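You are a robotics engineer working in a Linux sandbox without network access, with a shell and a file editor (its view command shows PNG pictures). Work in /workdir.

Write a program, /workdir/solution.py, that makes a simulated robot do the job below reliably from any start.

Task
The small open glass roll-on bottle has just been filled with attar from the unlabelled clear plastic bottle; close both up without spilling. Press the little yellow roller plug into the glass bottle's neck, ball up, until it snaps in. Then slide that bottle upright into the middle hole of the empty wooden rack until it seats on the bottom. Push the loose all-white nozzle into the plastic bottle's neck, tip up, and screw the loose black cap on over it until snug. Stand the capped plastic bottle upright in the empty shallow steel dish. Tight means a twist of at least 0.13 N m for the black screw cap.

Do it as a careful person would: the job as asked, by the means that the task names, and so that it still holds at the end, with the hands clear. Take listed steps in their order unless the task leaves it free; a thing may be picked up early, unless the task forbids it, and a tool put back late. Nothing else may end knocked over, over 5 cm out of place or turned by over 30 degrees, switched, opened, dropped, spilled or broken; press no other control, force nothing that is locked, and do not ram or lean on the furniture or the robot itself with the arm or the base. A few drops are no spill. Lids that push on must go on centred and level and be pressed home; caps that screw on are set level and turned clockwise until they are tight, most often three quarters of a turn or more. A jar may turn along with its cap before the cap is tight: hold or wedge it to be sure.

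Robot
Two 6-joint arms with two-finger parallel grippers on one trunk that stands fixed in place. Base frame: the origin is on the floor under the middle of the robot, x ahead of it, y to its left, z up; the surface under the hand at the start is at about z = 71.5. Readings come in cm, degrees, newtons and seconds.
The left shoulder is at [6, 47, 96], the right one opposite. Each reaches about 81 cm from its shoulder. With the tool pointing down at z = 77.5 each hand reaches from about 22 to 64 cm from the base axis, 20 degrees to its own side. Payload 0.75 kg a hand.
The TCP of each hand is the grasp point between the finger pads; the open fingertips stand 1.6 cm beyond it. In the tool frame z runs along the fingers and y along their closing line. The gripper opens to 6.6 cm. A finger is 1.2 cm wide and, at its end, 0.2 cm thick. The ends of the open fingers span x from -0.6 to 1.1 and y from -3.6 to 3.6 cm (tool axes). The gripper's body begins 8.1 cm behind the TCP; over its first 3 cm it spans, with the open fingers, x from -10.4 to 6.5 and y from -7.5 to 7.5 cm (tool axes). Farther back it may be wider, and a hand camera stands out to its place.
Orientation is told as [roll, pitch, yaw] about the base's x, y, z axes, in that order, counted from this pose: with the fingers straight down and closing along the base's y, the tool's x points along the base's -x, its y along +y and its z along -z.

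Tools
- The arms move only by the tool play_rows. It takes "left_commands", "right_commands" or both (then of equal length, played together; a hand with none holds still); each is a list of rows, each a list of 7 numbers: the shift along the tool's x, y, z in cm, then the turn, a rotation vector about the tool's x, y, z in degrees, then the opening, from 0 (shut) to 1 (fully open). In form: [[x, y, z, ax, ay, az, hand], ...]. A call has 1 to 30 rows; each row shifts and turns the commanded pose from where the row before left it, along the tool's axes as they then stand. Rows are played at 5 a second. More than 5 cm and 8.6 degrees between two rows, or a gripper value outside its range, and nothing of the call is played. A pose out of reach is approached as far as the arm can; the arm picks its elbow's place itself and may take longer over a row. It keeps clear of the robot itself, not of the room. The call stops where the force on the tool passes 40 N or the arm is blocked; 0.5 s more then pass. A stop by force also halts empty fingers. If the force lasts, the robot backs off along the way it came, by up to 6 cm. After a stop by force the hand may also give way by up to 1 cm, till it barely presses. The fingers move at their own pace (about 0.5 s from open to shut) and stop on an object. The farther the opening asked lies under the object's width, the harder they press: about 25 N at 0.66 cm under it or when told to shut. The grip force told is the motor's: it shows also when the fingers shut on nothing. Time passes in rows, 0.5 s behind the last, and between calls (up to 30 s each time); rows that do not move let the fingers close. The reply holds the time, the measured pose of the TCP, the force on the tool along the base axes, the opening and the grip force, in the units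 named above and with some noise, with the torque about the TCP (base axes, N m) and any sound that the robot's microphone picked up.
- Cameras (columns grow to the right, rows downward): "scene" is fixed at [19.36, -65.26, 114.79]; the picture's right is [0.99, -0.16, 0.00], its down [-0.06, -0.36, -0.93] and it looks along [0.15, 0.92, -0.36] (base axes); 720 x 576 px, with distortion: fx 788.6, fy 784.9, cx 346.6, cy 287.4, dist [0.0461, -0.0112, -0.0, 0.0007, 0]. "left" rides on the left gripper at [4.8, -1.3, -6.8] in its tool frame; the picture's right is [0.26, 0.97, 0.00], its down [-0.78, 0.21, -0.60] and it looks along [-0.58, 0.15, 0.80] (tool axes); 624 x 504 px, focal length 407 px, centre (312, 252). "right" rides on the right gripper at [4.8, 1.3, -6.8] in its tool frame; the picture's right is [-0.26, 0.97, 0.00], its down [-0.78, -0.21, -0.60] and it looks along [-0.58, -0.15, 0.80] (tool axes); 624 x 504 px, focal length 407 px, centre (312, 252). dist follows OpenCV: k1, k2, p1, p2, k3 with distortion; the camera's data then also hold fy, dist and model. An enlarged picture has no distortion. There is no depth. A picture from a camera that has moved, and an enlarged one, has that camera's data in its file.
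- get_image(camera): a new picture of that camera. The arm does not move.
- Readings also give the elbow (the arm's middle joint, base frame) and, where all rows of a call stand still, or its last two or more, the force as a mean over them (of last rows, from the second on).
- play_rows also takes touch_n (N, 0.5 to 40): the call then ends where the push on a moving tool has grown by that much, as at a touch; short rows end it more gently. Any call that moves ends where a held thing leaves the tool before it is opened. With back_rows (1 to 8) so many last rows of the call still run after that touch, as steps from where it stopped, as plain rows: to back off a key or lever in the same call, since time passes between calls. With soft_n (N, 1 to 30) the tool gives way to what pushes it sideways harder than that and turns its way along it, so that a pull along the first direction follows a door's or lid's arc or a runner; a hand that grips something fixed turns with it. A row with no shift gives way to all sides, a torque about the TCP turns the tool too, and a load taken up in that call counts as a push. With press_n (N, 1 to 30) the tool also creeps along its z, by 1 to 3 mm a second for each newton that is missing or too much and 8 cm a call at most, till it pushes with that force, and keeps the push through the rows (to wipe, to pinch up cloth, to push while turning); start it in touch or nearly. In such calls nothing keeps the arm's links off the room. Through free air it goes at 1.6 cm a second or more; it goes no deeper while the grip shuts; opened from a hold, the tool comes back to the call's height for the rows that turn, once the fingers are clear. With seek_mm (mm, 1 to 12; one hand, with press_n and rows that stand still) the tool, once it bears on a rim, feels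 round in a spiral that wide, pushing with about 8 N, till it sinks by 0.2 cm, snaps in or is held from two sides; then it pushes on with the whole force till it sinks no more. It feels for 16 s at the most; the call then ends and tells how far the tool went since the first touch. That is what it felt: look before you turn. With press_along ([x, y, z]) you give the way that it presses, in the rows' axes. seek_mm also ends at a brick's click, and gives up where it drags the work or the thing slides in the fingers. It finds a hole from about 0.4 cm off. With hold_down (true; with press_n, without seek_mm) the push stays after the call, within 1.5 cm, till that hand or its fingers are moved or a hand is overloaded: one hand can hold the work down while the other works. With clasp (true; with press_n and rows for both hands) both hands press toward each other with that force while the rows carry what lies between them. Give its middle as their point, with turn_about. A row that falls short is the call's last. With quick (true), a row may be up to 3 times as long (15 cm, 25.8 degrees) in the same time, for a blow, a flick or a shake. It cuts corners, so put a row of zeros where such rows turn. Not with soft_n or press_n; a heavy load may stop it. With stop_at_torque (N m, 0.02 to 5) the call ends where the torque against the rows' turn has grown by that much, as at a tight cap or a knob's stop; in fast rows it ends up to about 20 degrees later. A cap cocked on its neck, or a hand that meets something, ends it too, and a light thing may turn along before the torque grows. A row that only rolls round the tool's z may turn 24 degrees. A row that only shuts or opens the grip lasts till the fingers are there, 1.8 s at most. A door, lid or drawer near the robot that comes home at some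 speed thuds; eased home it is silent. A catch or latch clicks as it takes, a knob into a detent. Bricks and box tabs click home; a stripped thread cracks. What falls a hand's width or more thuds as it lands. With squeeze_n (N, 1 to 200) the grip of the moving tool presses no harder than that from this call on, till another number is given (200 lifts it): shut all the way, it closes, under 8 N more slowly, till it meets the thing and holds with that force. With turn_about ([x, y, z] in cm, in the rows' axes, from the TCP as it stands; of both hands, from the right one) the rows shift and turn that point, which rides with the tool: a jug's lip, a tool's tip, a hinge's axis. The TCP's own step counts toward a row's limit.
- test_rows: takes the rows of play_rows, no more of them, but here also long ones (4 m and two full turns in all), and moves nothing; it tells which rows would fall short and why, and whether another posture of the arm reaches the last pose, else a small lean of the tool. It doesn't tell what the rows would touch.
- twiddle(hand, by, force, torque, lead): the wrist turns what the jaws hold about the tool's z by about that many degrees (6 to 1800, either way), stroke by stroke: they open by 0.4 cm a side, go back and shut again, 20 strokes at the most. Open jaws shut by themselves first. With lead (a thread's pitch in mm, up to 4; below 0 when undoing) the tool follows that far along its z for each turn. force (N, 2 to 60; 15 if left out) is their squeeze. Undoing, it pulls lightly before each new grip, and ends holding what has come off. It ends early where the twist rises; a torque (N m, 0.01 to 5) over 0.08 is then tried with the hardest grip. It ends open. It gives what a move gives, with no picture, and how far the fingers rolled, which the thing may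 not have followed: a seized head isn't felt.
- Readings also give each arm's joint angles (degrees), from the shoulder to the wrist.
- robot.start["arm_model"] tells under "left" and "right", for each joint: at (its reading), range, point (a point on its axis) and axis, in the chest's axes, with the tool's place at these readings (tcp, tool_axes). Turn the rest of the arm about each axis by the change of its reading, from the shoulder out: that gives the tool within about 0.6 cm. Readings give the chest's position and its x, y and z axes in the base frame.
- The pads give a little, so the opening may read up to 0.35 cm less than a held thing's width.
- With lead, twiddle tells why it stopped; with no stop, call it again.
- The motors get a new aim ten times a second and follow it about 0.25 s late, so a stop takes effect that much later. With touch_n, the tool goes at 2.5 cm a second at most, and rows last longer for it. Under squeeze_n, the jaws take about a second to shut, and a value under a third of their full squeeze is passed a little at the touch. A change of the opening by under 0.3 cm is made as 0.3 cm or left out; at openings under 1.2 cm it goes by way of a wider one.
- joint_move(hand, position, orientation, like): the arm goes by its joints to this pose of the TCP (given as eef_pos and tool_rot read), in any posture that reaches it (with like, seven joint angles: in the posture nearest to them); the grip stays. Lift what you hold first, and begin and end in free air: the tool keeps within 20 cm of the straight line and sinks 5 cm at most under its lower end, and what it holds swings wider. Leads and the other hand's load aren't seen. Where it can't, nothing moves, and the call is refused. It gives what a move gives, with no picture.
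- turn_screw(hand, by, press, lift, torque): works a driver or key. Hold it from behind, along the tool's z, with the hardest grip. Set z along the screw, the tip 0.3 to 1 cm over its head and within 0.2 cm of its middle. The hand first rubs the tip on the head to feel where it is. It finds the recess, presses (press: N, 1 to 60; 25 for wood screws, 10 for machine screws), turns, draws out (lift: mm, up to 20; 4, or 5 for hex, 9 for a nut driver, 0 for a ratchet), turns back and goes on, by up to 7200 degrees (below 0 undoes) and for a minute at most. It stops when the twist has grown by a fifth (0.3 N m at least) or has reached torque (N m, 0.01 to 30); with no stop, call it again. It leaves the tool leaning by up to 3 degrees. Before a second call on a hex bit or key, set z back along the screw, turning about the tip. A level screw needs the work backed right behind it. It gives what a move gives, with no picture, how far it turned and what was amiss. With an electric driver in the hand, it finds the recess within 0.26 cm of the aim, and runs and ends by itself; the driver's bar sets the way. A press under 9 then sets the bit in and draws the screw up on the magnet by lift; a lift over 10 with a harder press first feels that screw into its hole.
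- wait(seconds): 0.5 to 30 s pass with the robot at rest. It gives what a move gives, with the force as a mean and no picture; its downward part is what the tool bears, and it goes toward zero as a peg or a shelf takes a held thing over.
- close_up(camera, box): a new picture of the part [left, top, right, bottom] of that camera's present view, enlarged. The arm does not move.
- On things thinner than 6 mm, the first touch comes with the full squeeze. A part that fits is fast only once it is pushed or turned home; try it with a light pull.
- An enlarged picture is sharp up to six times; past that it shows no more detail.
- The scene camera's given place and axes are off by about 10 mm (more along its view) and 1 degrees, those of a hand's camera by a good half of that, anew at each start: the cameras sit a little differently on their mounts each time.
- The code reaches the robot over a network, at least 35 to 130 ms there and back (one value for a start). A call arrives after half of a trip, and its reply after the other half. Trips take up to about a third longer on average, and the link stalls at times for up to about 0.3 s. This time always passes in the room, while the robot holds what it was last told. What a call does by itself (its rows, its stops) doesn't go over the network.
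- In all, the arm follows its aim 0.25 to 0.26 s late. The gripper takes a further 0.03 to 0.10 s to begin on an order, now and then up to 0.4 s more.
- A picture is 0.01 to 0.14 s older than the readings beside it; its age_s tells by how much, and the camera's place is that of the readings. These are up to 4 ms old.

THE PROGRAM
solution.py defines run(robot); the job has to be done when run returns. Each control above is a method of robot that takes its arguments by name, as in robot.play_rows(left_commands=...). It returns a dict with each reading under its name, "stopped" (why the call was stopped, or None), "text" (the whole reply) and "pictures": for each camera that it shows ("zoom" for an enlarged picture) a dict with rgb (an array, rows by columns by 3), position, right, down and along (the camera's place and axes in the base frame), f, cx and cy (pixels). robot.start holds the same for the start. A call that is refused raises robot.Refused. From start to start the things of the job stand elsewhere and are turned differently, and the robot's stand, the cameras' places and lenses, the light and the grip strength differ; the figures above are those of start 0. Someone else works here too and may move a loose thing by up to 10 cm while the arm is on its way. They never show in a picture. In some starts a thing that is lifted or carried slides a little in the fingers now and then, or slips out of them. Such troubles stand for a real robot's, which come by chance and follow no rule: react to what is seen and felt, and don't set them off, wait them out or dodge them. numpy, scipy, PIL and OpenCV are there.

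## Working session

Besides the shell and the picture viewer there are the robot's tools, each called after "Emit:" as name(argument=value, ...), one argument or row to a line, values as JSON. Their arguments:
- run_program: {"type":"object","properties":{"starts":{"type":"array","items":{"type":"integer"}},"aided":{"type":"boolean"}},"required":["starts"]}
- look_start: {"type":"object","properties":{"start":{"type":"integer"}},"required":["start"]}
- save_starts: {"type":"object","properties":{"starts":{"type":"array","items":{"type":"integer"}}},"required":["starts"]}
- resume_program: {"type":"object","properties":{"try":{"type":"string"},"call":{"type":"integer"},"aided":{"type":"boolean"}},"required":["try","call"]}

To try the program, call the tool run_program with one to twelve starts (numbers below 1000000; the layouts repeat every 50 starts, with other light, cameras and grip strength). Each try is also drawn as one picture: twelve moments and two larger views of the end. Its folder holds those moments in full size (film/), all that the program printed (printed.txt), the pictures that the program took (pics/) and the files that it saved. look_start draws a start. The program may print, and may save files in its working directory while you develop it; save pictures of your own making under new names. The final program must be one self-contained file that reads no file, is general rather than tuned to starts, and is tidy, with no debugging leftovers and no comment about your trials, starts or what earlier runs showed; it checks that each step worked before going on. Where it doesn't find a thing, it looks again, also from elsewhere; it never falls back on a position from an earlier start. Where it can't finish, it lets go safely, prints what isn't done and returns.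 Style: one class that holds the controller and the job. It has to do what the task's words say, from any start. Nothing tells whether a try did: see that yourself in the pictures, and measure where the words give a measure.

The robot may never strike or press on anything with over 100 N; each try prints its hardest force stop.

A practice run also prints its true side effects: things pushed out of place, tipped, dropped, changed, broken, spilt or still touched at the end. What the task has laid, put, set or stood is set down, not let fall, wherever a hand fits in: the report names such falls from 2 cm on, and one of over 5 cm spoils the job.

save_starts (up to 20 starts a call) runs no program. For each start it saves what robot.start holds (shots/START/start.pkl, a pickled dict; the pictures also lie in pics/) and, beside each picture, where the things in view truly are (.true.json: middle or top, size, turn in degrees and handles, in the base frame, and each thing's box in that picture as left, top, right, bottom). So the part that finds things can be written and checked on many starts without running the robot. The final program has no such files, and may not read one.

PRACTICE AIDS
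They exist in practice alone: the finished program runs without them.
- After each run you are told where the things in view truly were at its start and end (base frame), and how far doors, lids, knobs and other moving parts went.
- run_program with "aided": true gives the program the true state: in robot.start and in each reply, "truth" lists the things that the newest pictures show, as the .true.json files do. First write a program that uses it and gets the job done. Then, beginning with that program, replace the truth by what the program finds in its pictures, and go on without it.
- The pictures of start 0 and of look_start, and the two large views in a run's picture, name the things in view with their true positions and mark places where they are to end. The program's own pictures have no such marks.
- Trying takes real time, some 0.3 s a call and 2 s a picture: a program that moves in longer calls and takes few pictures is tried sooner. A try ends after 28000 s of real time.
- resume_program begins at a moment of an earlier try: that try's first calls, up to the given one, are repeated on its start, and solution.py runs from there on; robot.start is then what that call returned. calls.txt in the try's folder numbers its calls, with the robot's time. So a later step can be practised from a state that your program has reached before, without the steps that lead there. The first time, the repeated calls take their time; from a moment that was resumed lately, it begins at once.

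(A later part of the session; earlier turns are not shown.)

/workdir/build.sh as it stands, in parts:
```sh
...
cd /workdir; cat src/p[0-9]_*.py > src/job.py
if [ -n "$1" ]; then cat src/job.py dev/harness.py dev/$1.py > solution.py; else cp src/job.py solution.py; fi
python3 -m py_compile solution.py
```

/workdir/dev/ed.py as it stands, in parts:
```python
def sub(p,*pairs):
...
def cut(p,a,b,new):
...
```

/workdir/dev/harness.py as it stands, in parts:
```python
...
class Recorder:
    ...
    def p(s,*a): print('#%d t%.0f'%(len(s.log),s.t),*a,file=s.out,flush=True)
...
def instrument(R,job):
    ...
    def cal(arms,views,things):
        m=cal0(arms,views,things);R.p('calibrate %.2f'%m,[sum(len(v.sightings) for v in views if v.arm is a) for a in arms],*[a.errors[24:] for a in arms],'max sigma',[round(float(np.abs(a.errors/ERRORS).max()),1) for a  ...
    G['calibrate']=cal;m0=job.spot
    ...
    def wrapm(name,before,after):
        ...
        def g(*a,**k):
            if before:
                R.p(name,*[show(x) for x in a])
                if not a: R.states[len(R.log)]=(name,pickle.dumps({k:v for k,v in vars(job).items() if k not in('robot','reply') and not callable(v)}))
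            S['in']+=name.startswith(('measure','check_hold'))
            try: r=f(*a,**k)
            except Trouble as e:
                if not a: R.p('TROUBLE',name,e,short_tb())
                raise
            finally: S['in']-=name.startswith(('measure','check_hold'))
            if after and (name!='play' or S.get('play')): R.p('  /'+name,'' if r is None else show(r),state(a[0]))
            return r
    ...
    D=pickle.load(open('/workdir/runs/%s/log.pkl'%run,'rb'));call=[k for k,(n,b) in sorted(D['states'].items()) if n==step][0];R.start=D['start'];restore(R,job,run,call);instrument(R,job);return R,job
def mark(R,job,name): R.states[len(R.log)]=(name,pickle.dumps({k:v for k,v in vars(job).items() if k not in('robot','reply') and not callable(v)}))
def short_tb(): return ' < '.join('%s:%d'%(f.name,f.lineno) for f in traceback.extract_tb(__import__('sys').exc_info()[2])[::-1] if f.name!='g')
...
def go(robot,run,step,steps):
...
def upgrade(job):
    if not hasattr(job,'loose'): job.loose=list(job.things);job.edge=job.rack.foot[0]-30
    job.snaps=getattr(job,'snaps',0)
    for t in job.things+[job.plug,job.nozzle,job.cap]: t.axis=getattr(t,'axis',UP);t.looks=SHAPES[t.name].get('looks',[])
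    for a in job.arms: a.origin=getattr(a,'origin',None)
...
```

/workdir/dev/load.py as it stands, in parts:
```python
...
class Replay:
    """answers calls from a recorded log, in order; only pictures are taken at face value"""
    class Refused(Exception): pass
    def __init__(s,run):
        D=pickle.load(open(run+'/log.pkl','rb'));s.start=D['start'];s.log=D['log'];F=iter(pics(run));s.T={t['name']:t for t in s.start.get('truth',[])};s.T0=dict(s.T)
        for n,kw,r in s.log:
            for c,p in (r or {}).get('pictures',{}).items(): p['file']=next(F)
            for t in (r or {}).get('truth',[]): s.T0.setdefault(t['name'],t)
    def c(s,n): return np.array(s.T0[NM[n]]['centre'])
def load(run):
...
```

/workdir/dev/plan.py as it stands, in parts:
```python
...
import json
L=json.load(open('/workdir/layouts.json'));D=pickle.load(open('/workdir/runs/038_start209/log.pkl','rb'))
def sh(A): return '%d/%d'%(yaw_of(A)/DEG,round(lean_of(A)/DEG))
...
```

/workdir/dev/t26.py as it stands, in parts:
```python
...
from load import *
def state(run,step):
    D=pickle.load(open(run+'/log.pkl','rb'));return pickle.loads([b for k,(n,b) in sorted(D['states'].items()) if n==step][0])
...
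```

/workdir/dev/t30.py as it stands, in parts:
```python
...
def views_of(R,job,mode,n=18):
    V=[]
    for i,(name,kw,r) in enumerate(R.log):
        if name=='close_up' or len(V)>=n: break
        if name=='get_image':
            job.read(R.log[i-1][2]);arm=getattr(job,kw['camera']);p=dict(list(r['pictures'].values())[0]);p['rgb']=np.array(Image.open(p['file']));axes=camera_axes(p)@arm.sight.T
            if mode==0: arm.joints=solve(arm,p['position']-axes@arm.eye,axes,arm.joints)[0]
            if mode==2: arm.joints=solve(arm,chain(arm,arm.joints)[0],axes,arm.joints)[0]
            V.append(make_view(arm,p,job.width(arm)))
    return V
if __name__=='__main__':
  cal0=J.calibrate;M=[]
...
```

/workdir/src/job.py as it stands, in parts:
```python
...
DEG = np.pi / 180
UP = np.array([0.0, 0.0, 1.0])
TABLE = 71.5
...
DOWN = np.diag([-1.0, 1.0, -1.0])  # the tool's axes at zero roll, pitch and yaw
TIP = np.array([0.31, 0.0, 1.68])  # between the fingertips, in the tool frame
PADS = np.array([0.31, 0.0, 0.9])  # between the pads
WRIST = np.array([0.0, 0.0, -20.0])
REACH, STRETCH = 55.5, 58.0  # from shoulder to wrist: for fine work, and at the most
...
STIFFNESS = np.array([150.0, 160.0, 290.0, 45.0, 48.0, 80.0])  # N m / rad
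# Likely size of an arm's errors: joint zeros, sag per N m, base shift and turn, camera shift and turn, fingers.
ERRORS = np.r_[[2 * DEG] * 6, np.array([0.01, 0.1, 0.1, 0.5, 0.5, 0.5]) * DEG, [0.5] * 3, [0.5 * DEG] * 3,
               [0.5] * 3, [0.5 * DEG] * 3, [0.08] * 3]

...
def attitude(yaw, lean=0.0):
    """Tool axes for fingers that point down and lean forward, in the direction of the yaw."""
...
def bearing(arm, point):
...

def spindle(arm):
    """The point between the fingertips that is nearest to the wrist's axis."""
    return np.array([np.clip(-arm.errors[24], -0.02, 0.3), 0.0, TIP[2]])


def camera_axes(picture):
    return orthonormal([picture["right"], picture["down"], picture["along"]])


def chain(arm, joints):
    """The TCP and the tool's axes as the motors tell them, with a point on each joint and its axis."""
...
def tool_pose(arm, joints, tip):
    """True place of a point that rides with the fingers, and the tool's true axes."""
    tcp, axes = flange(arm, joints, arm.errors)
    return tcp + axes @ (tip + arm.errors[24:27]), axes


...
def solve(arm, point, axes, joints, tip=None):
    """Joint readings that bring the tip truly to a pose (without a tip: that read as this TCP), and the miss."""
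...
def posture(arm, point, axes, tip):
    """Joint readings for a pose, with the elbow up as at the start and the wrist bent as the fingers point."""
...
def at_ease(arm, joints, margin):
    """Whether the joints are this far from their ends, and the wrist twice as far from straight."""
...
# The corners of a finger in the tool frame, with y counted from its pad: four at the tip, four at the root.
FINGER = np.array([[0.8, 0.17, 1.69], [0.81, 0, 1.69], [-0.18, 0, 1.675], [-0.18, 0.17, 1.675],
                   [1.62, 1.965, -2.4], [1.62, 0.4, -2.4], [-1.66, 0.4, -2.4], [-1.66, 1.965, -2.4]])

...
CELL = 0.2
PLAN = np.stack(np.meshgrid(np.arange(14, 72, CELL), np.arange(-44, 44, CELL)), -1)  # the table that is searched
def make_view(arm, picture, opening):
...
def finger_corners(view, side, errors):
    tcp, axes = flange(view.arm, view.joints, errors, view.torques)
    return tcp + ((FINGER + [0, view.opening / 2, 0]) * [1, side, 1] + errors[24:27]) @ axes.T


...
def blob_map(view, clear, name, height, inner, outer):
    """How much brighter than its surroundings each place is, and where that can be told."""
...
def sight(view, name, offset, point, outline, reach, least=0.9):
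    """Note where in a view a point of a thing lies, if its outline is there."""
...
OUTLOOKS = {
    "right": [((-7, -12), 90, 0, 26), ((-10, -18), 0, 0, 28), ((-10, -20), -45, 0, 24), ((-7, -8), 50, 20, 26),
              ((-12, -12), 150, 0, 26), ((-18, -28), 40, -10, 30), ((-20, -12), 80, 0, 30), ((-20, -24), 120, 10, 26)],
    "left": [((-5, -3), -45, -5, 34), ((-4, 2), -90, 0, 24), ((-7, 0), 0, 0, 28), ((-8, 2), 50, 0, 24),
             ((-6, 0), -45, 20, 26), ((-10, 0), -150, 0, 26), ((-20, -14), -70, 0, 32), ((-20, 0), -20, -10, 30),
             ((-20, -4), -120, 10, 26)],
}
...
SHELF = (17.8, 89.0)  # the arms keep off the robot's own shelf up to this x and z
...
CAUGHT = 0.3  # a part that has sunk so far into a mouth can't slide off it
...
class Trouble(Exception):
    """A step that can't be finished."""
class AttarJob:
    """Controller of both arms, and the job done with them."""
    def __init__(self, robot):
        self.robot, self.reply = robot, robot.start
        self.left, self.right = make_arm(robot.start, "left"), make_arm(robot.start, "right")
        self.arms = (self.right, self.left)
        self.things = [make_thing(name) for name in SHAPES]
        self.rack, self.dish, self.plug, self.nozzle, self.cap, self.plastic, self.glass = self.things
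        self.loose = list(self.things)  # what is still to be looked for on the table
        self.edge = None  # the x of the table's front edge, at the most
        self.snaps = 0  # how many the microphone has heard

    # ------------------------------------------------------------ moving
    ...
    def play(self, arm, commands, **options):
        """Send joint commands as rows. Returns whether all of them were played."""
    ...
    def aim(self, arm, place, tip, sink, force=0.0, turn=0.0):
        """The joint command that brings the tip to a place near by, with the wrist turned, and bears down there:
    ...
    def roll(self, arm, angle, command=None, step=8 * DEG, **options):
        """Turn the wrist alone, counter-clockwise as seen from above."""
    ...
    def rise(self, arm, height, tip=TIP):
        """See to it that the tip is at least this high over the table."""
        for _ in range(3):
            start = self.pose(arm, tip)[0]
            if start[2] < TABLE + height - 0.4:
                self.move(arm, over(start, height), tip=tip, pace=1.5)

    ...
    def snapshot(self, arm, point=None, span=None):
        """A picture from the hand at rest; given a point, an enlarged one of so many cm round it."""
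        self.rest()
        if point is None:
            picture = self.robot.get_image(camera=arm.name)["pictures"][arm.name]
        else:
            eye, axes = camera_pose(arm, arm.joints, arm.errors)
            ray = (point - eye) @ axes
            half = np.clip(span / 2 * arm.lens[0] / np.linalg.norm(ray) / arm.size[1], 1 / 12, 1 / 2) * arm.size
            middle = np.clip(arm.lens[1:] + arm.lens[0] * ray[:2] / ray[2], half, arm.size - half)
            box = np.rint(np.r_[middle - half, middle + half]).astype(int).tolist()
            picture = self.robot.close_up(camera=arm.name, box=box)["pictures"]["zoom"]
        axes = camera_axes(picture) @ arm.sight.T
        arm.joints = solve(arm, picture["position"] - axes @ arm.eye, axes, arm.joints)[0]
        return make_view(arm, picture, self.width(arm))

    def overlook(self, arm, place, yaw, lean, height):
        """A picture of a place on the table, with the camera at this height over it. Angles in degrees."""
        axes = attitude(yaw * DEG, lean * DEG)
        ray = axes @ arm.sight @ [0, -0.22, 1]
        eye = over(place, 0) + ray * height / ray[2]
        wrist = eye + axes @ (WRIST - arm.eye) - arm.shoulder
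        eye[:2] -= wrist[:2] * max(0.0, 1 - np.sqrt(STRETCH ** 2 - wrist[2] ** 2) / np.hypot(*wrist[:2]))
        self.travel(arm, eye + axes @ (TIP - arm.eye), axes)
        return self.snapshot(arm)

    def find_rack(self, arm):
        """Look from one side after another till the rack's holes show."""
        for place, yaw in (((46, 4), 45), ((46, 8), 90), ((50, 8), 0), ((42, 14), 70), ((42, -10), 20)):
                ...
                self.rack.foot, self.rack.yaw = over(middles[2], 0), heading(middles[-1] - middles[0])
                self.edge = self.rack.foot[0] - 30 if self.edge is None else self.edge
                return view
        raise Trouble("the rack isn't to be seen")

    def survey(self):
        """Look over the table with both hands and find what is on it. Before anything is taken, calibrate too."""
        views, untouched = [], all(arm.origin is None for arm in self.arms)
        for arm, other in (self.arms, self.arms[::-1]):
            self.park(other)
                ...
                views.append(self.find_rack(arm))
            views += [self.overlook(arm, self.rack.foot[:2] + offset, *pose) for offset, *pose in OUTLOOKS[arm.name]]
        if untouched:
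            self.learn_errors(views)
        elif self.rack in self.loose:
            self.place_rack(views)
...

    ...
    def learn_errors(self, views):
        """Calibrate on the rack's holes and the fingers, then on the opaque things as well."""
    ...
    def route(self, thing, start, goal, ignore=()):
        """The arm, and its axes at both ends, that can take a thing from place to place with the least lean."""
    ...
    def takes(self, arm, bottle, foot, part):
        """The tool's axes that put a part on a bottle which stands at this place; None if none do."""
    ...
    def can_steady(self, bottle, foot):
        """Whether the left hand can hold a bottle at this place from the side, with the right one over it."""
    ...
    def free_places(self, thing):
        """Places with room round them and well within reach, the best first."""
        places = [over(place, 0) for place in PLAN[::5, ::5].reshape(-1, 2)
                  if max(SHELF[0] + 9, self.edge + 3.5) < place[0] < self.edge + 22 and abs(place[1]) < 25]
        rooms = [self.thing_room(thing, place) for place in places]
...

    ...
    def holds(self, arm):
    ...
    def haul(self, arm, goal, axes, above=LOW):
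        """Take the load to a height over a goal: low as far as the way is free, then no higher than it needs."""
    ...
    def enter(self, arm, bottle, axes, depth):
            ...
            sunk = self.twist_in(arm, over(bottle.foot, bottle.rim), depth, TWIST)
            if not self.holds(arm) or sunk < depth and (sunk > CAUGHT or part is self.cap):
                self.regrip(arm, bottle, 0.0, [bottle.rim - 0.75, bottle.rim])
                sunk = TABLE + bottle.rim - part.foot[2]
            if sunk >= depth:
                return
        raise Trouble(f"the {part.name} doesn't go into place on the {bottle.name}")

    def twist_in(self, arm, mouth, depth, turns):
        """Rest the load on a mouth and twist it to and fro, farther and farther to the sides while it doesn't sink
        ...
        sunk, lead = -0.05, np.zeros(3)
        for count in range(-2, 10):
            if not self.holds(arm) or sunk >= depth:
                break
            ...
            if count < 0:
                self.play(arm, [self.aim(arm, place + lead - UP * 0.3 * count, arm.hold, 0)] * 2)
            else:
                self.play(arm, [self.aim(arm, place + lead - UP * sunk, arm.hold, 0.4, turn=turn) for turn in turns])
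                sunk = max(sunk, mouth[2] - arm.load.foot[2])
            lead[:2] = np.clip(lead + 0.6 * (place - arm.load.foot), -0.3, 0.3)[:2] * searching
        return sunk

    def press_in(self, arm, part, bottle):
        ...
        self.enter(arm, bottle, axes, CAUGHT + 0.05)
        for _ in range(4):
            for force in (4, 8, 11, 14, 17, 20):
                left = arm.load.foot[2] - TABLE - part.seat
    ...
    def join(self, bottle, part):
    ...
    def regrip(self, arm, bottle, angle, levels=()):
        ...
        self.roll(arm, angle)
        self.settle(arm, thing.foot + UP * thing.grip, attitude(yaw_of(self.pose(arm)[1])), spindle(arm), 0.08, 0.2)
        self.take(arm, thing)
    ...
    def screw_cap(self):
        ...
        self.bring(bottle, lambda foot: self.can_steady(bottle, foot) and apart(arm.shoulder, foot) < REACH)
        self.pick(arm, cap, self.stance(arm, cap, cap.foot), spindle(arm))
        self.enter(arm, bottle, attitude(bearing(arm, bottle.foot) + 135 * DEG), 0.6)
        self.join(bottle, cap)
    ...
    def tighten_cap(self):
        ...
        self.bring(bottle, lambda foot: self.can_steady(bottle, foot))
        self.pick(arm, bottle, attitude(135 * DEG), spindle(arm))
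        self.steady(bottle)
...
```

View /workdir/m1.png

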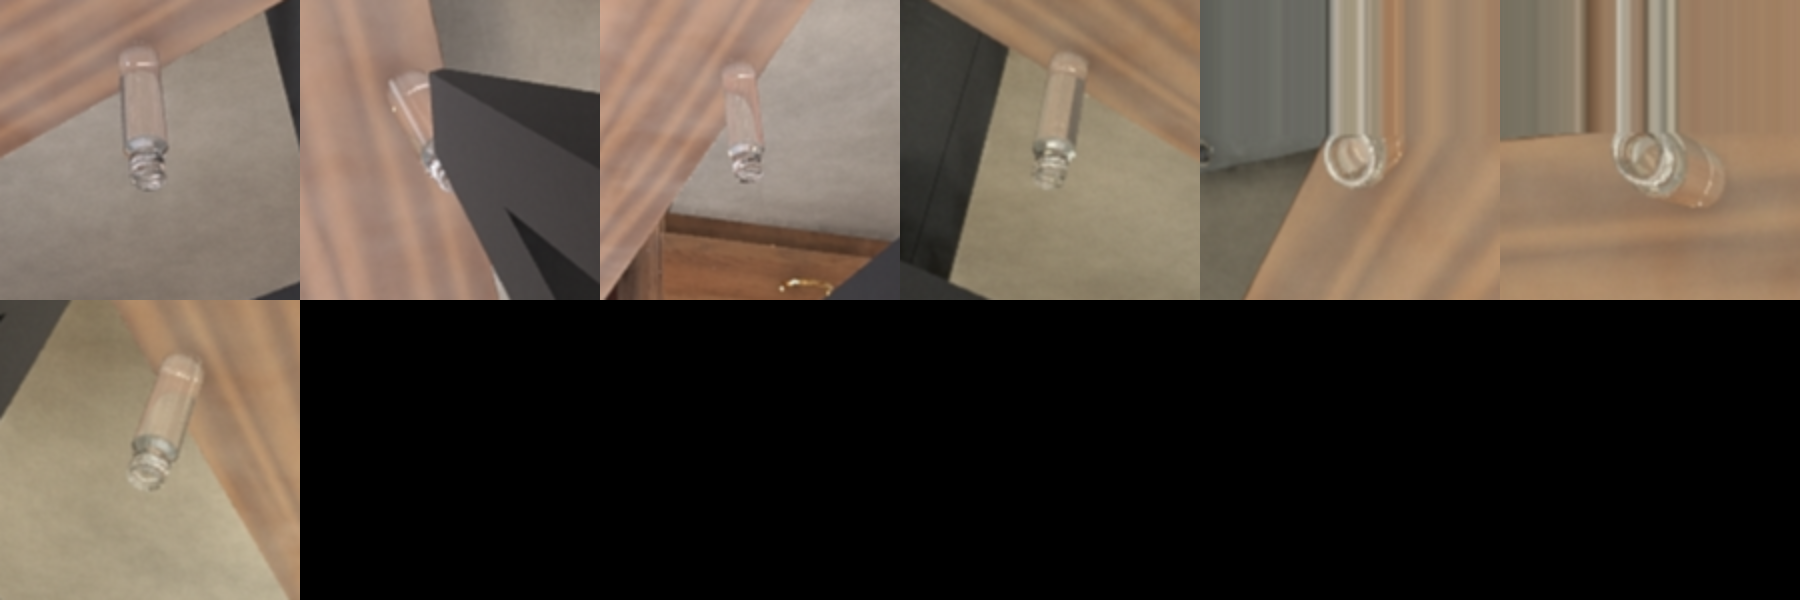

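```bash
cd /workdir && cat > dev/t33.py <<'E'
"""how many survey views show a bottle's neck with wood behind it"""
from load import *
import json
D=pickle.load(open('/workdir/runs/038_start209/log.pkl','rb'));L=json.load(open('/workdir/layouts.json'))
class Mock(AttarJob):
    def travel(s,arm,point,axes,tip=TIP,height=0):
        arm.joints=posture(arm,point,axes,TIP);s.pts.append((arm.name[0],*np.round(point),at_ease(arm,arm.joints,5*DEG)))
    def snapshot(s,arm): return make_view(arm,D['start']['pictures'][arm.name],6.6)
def counts(rack,O,h=5.8,shift=(0,0)):
    j=Mock(SimpleNamespace(start=D['start']));j.pts=[];n=0;edge=rack[0]-30
    for arm in j.arms:
        for off,*pose in O[arm.name]:
            v=j.overlook(arm,np.maximum(np.add(rack,off)+shift,[23,-99]),*pose);seen=blob_map(v,v.clear,'pale',h,.4,1.7)[1]
            behind=PLAN[...,0]-1.2+(PLAN[...,0]-1.2-v.eye[0])*h/(v.eye[2]-TABLE-h);steep=np.linalg.norm(PLAN-v.eye[:2],axis=-1)<1.1*(v.eye[2]-TABLE-h)
            n=n+seen*(behind>edge)*steep
    return n,j.pts
def show(rack,O):
    n,pts=counts(rack,O);print('rack',rack,'min tip x',min(p[1] for p in pts),'hard',[p for p in pts if not p[4]])
    for x in list(range(max(rack[0]-29,19),rack[0]-20,2))+list(range(rack[0]-18,rack[0]+1,4)): print('%3d'%x,''.join('%d'%min(9,n[int((y+44)/CELL),int((x-14)/CELL)]) for y in range(-32,32)))
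if __name__=='__main__':
    for n in('glass','plastic'):
        d=np.array([np.subtract(l[n][:2],l['rack'][:2]) for l in L.values()]);print(n,np.sort(d[:,0])[:8],d[:,0].max(),d[:,1].min(),d[:,1].max())
    for rack in((58,11),(50,6),(43,16)): show(rack,OUTLOOKS)
E
cd dev; python3 t33.py
```

```text
glass [-28.4 -27.4 -27.3 -26.8 -24.9 -23.7 -23.5 -23.4] -6.700000000000003 -17.7 7.0
plastic [-26.2 -25.3 -25.2 -24.6 -24.4 -23.7 -23.5 -23.3] -6.899999999999999 -29.4 -4.3
rack (58, 11) min tip x 33.0 hard []
 29 0000000000000000000000000000000000000000000000000000000000000000
 31 0000000000001222222222233322333333333322222222111111111111110000
 33 0000001112221233333332222223333333334666433333222222211111110000
 35 0000011222222454444444445444434445556666644333222222111111111000
 37 0111111222222456555566655545445555567776667665543333221111111000
 40 1111111122333455555566788887556666777798788875665553122211111100
 44 1111111223334444577888999888887999999999999888888643223333321110
 48 1111000000122334556768888889998998868999989999988776655533222220
 52 1000000000022224555677798987766666569999998877776776443222222220
 56 0000000000001112224455565543344555667866665666665444432111111100
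rack (50, 6) min tip x 25.0 hard []
 21 0000000000000000000000000000000000000000000000000000000000000000
 23 0000000122222222223332233333333332222222211111111111111000000000
 25 0111222123333333222222333333333466643333322222221111111000000000
 27 1122222235444444443332222332333666664433322222211111111100000000
 29 1122222244555556664334455655555666666766554333322111111100000000
 32 1112233334445556666689987666677778867777566555312221111110000000
 36 1122333333346788877888887788999999999988887653322333322111000000
 40 0000012223455676778888999889997999999999998877665442222222000000
 44 0000002222455566678799876666657889999887777677644322222211000000
 48 0000000111222444556664334445776898887677666544443211111100000000
rack (43, 16) min tip x 18.0 hard []
 19 0000000000002222223333333223232222222223366665433332222221111111
 21 0000000011112222223555554454433234555544566666545543222221111111
 25 0001111111111223333444555666668998766667777886777756655531222111
 29 0001111111112233333334678887788888778899999999998888765332233332
 33 0000111110000001222345567677888899988999799999999999887766544222
 37 0000110000000000222245556667879987666665788999988777767764432222
 41 0000000000000000011122244455666433444577689888767766654444321111
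```

```bash
cd /workdir/dev && cat > t34.py <<'E'
from t26 import *
j=AttarJob.__new__(AttarJob);vars(j).update(state('/workdir/runs/054_start308','fit_nozzle'));b=j.plastic
print(b.foot,j.edge,j.left.shoulder,j.right.shoulder,[(t.name,t.foot) for t in j.things])
for p in j.free_places(b):
    if p[0]<35 and abs(p[1])<3: print(p[:2],j.can_steady(b,p),j.takes(j.left,b,p,j.nozzle) is not None,[int(j.can_steady(b,p+[x,y,0]) and j.takes(j.left,b,p+[x,y,0],j.nozzle) is not None) for x, y in ((0.5, 0.5), (0.5, -0.5), (-0.7, 0))],j.route(b,b.foot,p) is not None)
E
python3 t34.py
```

```text
Traceback (most recent call last):
  File "/workdir/dev/t34.py", line 2, in <module>
    j=AttarJob.__new__(AttarJob);vars(j).update(state('/workdir/runs/054_start308','fit_nozzle'));b=j.plastic
                                                ~~~~~^^^^^^^^^^^^^^^^^^^^^^^^^^^^^^^^^^^^^^^^^^^
  File "/workdir/dev/t26.py", line 5, in state
    D=pickle.load(open(run+'/log.pkl','rb'));return pickle.loads([b for k,(n,b) in sorted(D['states'].items()) if n==step][0])
                                                                 ~~~~~~~~~~~~~~~~~~~~~~~~~~~~~~~~~~~~~~~~~~~~~~~~~~~~~~~~~^^^
IndexError: list index out of range
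```

```bash
cd /workdir/dev && sed -i "s/'fit_nozzle'/'survey',1/" t34.py && sed -i "s/def state(run,step):/def state(run,step,k=0):/; s/if n==step\]\[0\])/if n==step][k])/" t26.py && python3 t34.py
```

```text
[31.57 -7.06 71.5 ] 29.79999999999984 [ 5.99 47.   96.01] [  5.99 -47.    96.01] [('rack', array([57.68, 10.9 , 71.5 ])), ('dish', array([54.17, -6.09, 71.5 ])), ('nozzle', array([42.71, 14.95, 71.5 ])), ('cap', array([ 42.63, -11.07,  71.5 ])), ('plastic bottle', array([31.57, -7.06, 71.5 ])), ('glass bottle', array([57.68, 10.78, 72.3 ]))]
[34. -3.] True False [0, 0, 0] True
[35. -3.] True False [0, 0, 0] True
[34. -2.] True False [0, 0, 0] True
[35. -2.] True False [0, 0, 0] True
[34. -1.] True False [0, 0, 1] True
[35. -1.] True False [0, 0, 0] True
[34.  0.] True True [0, 0, 1] True
[35.  0.] False True [0, 0, 1] True
[34.  1.] False True [0, 0, 0] True
[35.  1.] False True [0, 0, 0] True
[34.  2.] False True [0, 0, 0] True
[35.  2.] False True [0, 0, 0] True
```

```bash
cd /workdir && cp -r src /tmp/src_054
cd dev && python3 - <<'E'
from ed import sub, cut
sub('src/p1_geometry.py',
("TIP = np.array([0.31, 0.0, 1.68])  # between the fingertips, in the tool frame\nPADS = np.array([0.31, 0.0, 0.9])  # between the pads\n",
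 "TIP = np.array([0.34, 0.0, 1.68])  # between the fingertips, in the tool frame\nSPINDLE = np.array([0.0, 0.0, 1.68])  # the same, on the wrist's axis\nPADS = np.array([0.34, 0.0, 0.9])  # between the pads\n"),
("camera shift and turn, fingers.","camera shift and turn."),
("[0.5] * 3, [0.5 * DEG] * 3, [0.08] * 3]","[0.5] * 3, [0.5 * DEG] * 3]"),
("return tcp + axes @ (tip + arm.errors[24:27]), axes","return tcp + axes @ tip, axes"))
cut('src/p1_geometry.py','def spindle(arm):','def camera_axes','')
sub('src/p2_vision.py',
("""FINGER = np.array([[0.8, 0.17, 1.69], [0.81, 0, 1.69], [-0.18, 0, 1.675], [-0.18, 0.17, 1.675],
                   [1.62, 1.965, -2.4], [1.62, 0.4, -2.4], [-1.66, 0.4, -2.4], [-1.66, 1.965, -2.4]])""",
"""FINGER = np.array([[0.835, 0.17, 1.69], [0.845, 0, 1.69], [-0.145, 0, 1.675], [-0.145, 0.17, 1.675],
                   [1.655, 1.965, -2.4], [1.655, 0.4, -2.4], [-1.625, 0.4, -2.4], [-1.625, 1.965, -2.4]])"""),
("return tcp + ((FINGER + [0, view.opening / 2, 0]) * [1, side, 1] + errors[24:27]) @ axes.T","return tcp + (FINGER + [0, view.opening / 2, 0]) * [1, side, 1] @ axes.T"))
sub('src/p4_looking.py',
("""        axes = camera_axes(picture) @ arm.sight.T
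        arm.joints = solve(arm, picture["position"] - axes @ arm.eye, axes, arm.joints)[0]
""","""        arm.joints = solve(arm, chain(arm, arm.joints)[0], camera_axes(picture) @ arm.sight.T, arm.joints)[0]
"""),
("""        self.travel(arm, eye + axes @ (TIP - arm.eye), axes)
""","""        self.travel(arm, np.maximum(eye + axes @ (TIP - arm.eye), [SHELF[0] + 0.5, -np.inf, 0]), axes)
"""),
("                self.edge = self.rack.foot[0] - 30 if self.edge is None else self.edge\n",""),
("""        \"\"\"Look over the table with both hands and find what is on it. Before anything is taken, calibrate too.\"\"\"
        views, untouched = [], all(arm.origin is None for arm in self.arms)
""","""        \"\"\"Look over the table with both hands, each time from other places, and find what is on it.
        Before anything is taken, calibrate too.\"\"\"
        views, untouched, shift = [], all(arm.origin is None for arm in self.arms), next(self.shifts)
"""),
("""            views += [self.overlook(arm, self.rack.foot[:2] + offset, *pose) for offset, *pose in OUTLOOKS[arm.name]]
        if untouched:
            self.learn_errors(views)
""","""            views += [self.overlook(arm, self.rack.foot[:2] + offset + shift, *pose)
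                      for offset, *pose in OUTLOOKS[arm.name]]
        if untouched:
            self.learn_errors(views)
            self.edge = self.rack.foot[0] - 30
"""))
sub('src/p3_control.py',
("""((-18, -28), 40, -10, 30), ((-20, -12), 80, 0, 30), ((-20, -24), 120, 10, 26)],""",
 """((-18, -28), 40, -10, 30), ((-20, -12), 80, 0, 30), ((-20, -24), 120, 10, 26),
              ((-26, -26), 10, 0, 28), ((-27, -14), 35, 0, 28)],"""),
("""             ((-20, -4), -120, 10, 26)],""","""             ((-20, -4), -120, 10, 26), ((-26, -10), -20, 0, 28), ((-27, 2), -35, 0, 28)],"""),
("""        self.edge = None  # the x of the table's front edge, at the most
""","""        self.edge = None  # the x of the table's front edge
        self.shifts = itertools.cycle([(0, 0), (-2, -3), (1, 3), (-2, 3), (1, -3)])  # of one survey after another
"""))
sub('src/p5_handling.py',
("max(SHELF[0] + 9, self.edge + 3.5)","max(SHELF[0] + 9, self.edge + 3)"),
("spindle(arm), 0.08, 0.2)","SPINDLE, 0.08, 0.2)"),
("""        for _ in range(3):
            self.haul(arm, bottle.foot -""","""        for _ in range(4):
            self.haul(arm, bottle.foot -"""),
("""            if not self.holds(arm) or sunk < depth and (sunk > CAUGHT or part is self.cap):
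""","""            if not self.holds(arm) or CAUGHT < sunk < depth:
"""),
("""            if sunk >= depth:
                return
        raise Trouble(f"the {part.name} doesn't go""","""            if sunk >= depth:
                return
            if part is self.cap:
                self.roll(arm, 40 * DEG)  # Its thread may have caught, and would lift the bottle.
        raise Trouble(f"the {part.name} doesn't go"""),
("""        for count in range(-2, 10):
""","""        for count in range(-2, 7):
"""),
("""                self.play(arm, [self.aim(arm, place + lead - UP * 0.3 * count, arm.hold, 0)] * 2)
            else:
                self.play(arm, [self.aim(arm, place + lead - UP * sunk, arm.hold, 0.4, turn=turn) for turn in turns])
                sunk = max(sunk, mouth[2] - arm.load.foot[2])
""","""                self.play(arm, [self.aim(arm, place - UP * 0.3 * count, arm.hold, 0)] * 2)
                continue
            self.play(arm, [self.aim(arm, place + lead - UP * sunk, arm.hold, 0.4, turn=turn) for turn in turns])
            sunk = max(sunk, mouth[2] - arm.load.foot[2])
"""))
sub('src/p6_job.py',("cap.foot), spindle(arm))","cap.foot), SPINDLE)"),("attitude(135 * DEG), spindle(arm))","attitude(135 * DEG), SPINDLE)"),
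("attitude(bearing(arm, bottle.foot) + 135 * DEG), 0.6)","attitude(bearing(arm, bottle.foot) + 125 * DEG), 0.6)"))
sub('dev/harness.py',(",*[a.errors[24:] for a in arms],",","),("if k not in('robot','reply') and not callable(v)}))\n            S","if k not in('robot','reply','shifts') and not callable(v)}))\n            S"),
("def mark(R,job,name): R.states[len(R.log)]=(name,pickle.dumps({k:v for k,v in vars(job).items() if k not in('robot','reply')","def mark(R,job,name): R.states[len(R.log)]=(name,pickle.dumps({k:v for k,v in vars(job).items() if k not in('robot','reply','shifts')"),
("    job.snaps=getattr(job,'snaps',0)\n","    job.snaps=getattr(job,'snaps',0);job.shifts=itertools.cycle([(-2,-3),(1,3),(0,0)])\n"))
sub('dev/load.py',("arm.joints=solve(arm,p['position']-axes@arm.eye,axes,arm.joints)[0]","arm.joints=solve(arm,chain(arm,arm.joints)[0],axes,arm.joints)[0]"))
sub('dev/t26.py',("arm.joints=solve(arm,p['position']-axes@arm.eye,axes,arm.joints)[0]","arm.joints=solve(arm,chain(arm,arm.joints)[0],axes,arm.joints)[0]"))
sub('dev/t33.py',("np.maximum(np.add(rack,off)+shift,[23,-99])","np.add(rack,off)+shift"))
E
cd .. && ./build.sh x_a && grep -n "spindle(" src/job.py; cd dev; python3 t33.py; python3 t30.py 2 054_start339 054_start342 054_start317 054_start335 054_start347
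```

```text
glass [-28.4 -27.4 -27.3 -26.8 -24.9 -23.7 -23.5 -23.4] -6.700000000000003 -17.7 7.0
plastic [-26.2 -25.3 -25.2 -24.6 -24.4 -23.7 -23.5 -23.3] -6.899999999999999 -29.4 -4.3
rack (58, 11) min tip x 24.0 hard []
 29 1111111111111222222222221112222222222322222222222211111111111100
 31 1111111001112444444444455444555555666655544444333332222222221100
 33 1100001112323455555554445545555666667999765455444444322222221110
 35 0000011223334676666555678776656778889999966544444444111222222110
 37 0111111223334678766678878878667778899999988776654554221112222110
 40 1111111233445666666678999999878888999999999986776662122211112210
 44 1111111223334444577888999888888999999999999888888643223333321110
 48 1111000000122334556768888889999998868999988999988776655533222220
 52 1000000000022224555677798987766666569999998877776776443222222220
 56 0000000000001112224455565543344455667866665666665444432111111100
rack (50, 6) min tip x 18.0 hard []
 21 1111111112222222222222333333321111122222222221111111111110000000
 23 1111111244444444445443455555655544444444433332222222222110000000
 25 1211332245555555444434555555556799965555544444332222222110000000
 27 1122233357666666665654444555666999997555544444422222222210000000
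 29 1122233466777767787666677888888999998987676555532122222211000000
 32 1113344556666668888999998888999999999888677666312221222221000000
 36 1123444444457899988999999999999999999999998764322333322111000000
 40 0000012223455676778888999989997999999899998877665442222222000000
 44 0000002222455566678899876666657889999887777677644322222211000000
 48 0000000111222444556664334445776898887677666544443211111100000000
rack (43, 16) min tip x 18.0 hard []
 19 0000000111113333334444456556565555555544477777655554443332222111
 21 0000001122223333334777776676655467888876677778667765544332222222
 25 0001222222221234445666777888889999888889999998999878877742333222
 29 0001111111112234455556899999999999999999999999999999987553234443
 33 0000111110000112344566688899999999999999999999999999998866544223
 37 0000110000000000333356667779999999888876899999999988878864432222
 41 0000000000000000011122244455666433444577689888767766654444321111
054_start339 2 miss 0.37 [] []
054_start342 2 miss 0.31 [] []
054_start317 2 miss 0.35 [] []
054_start335 2 miss 0.32 [] []
054_start347 2 miss 0.32 [] []
```

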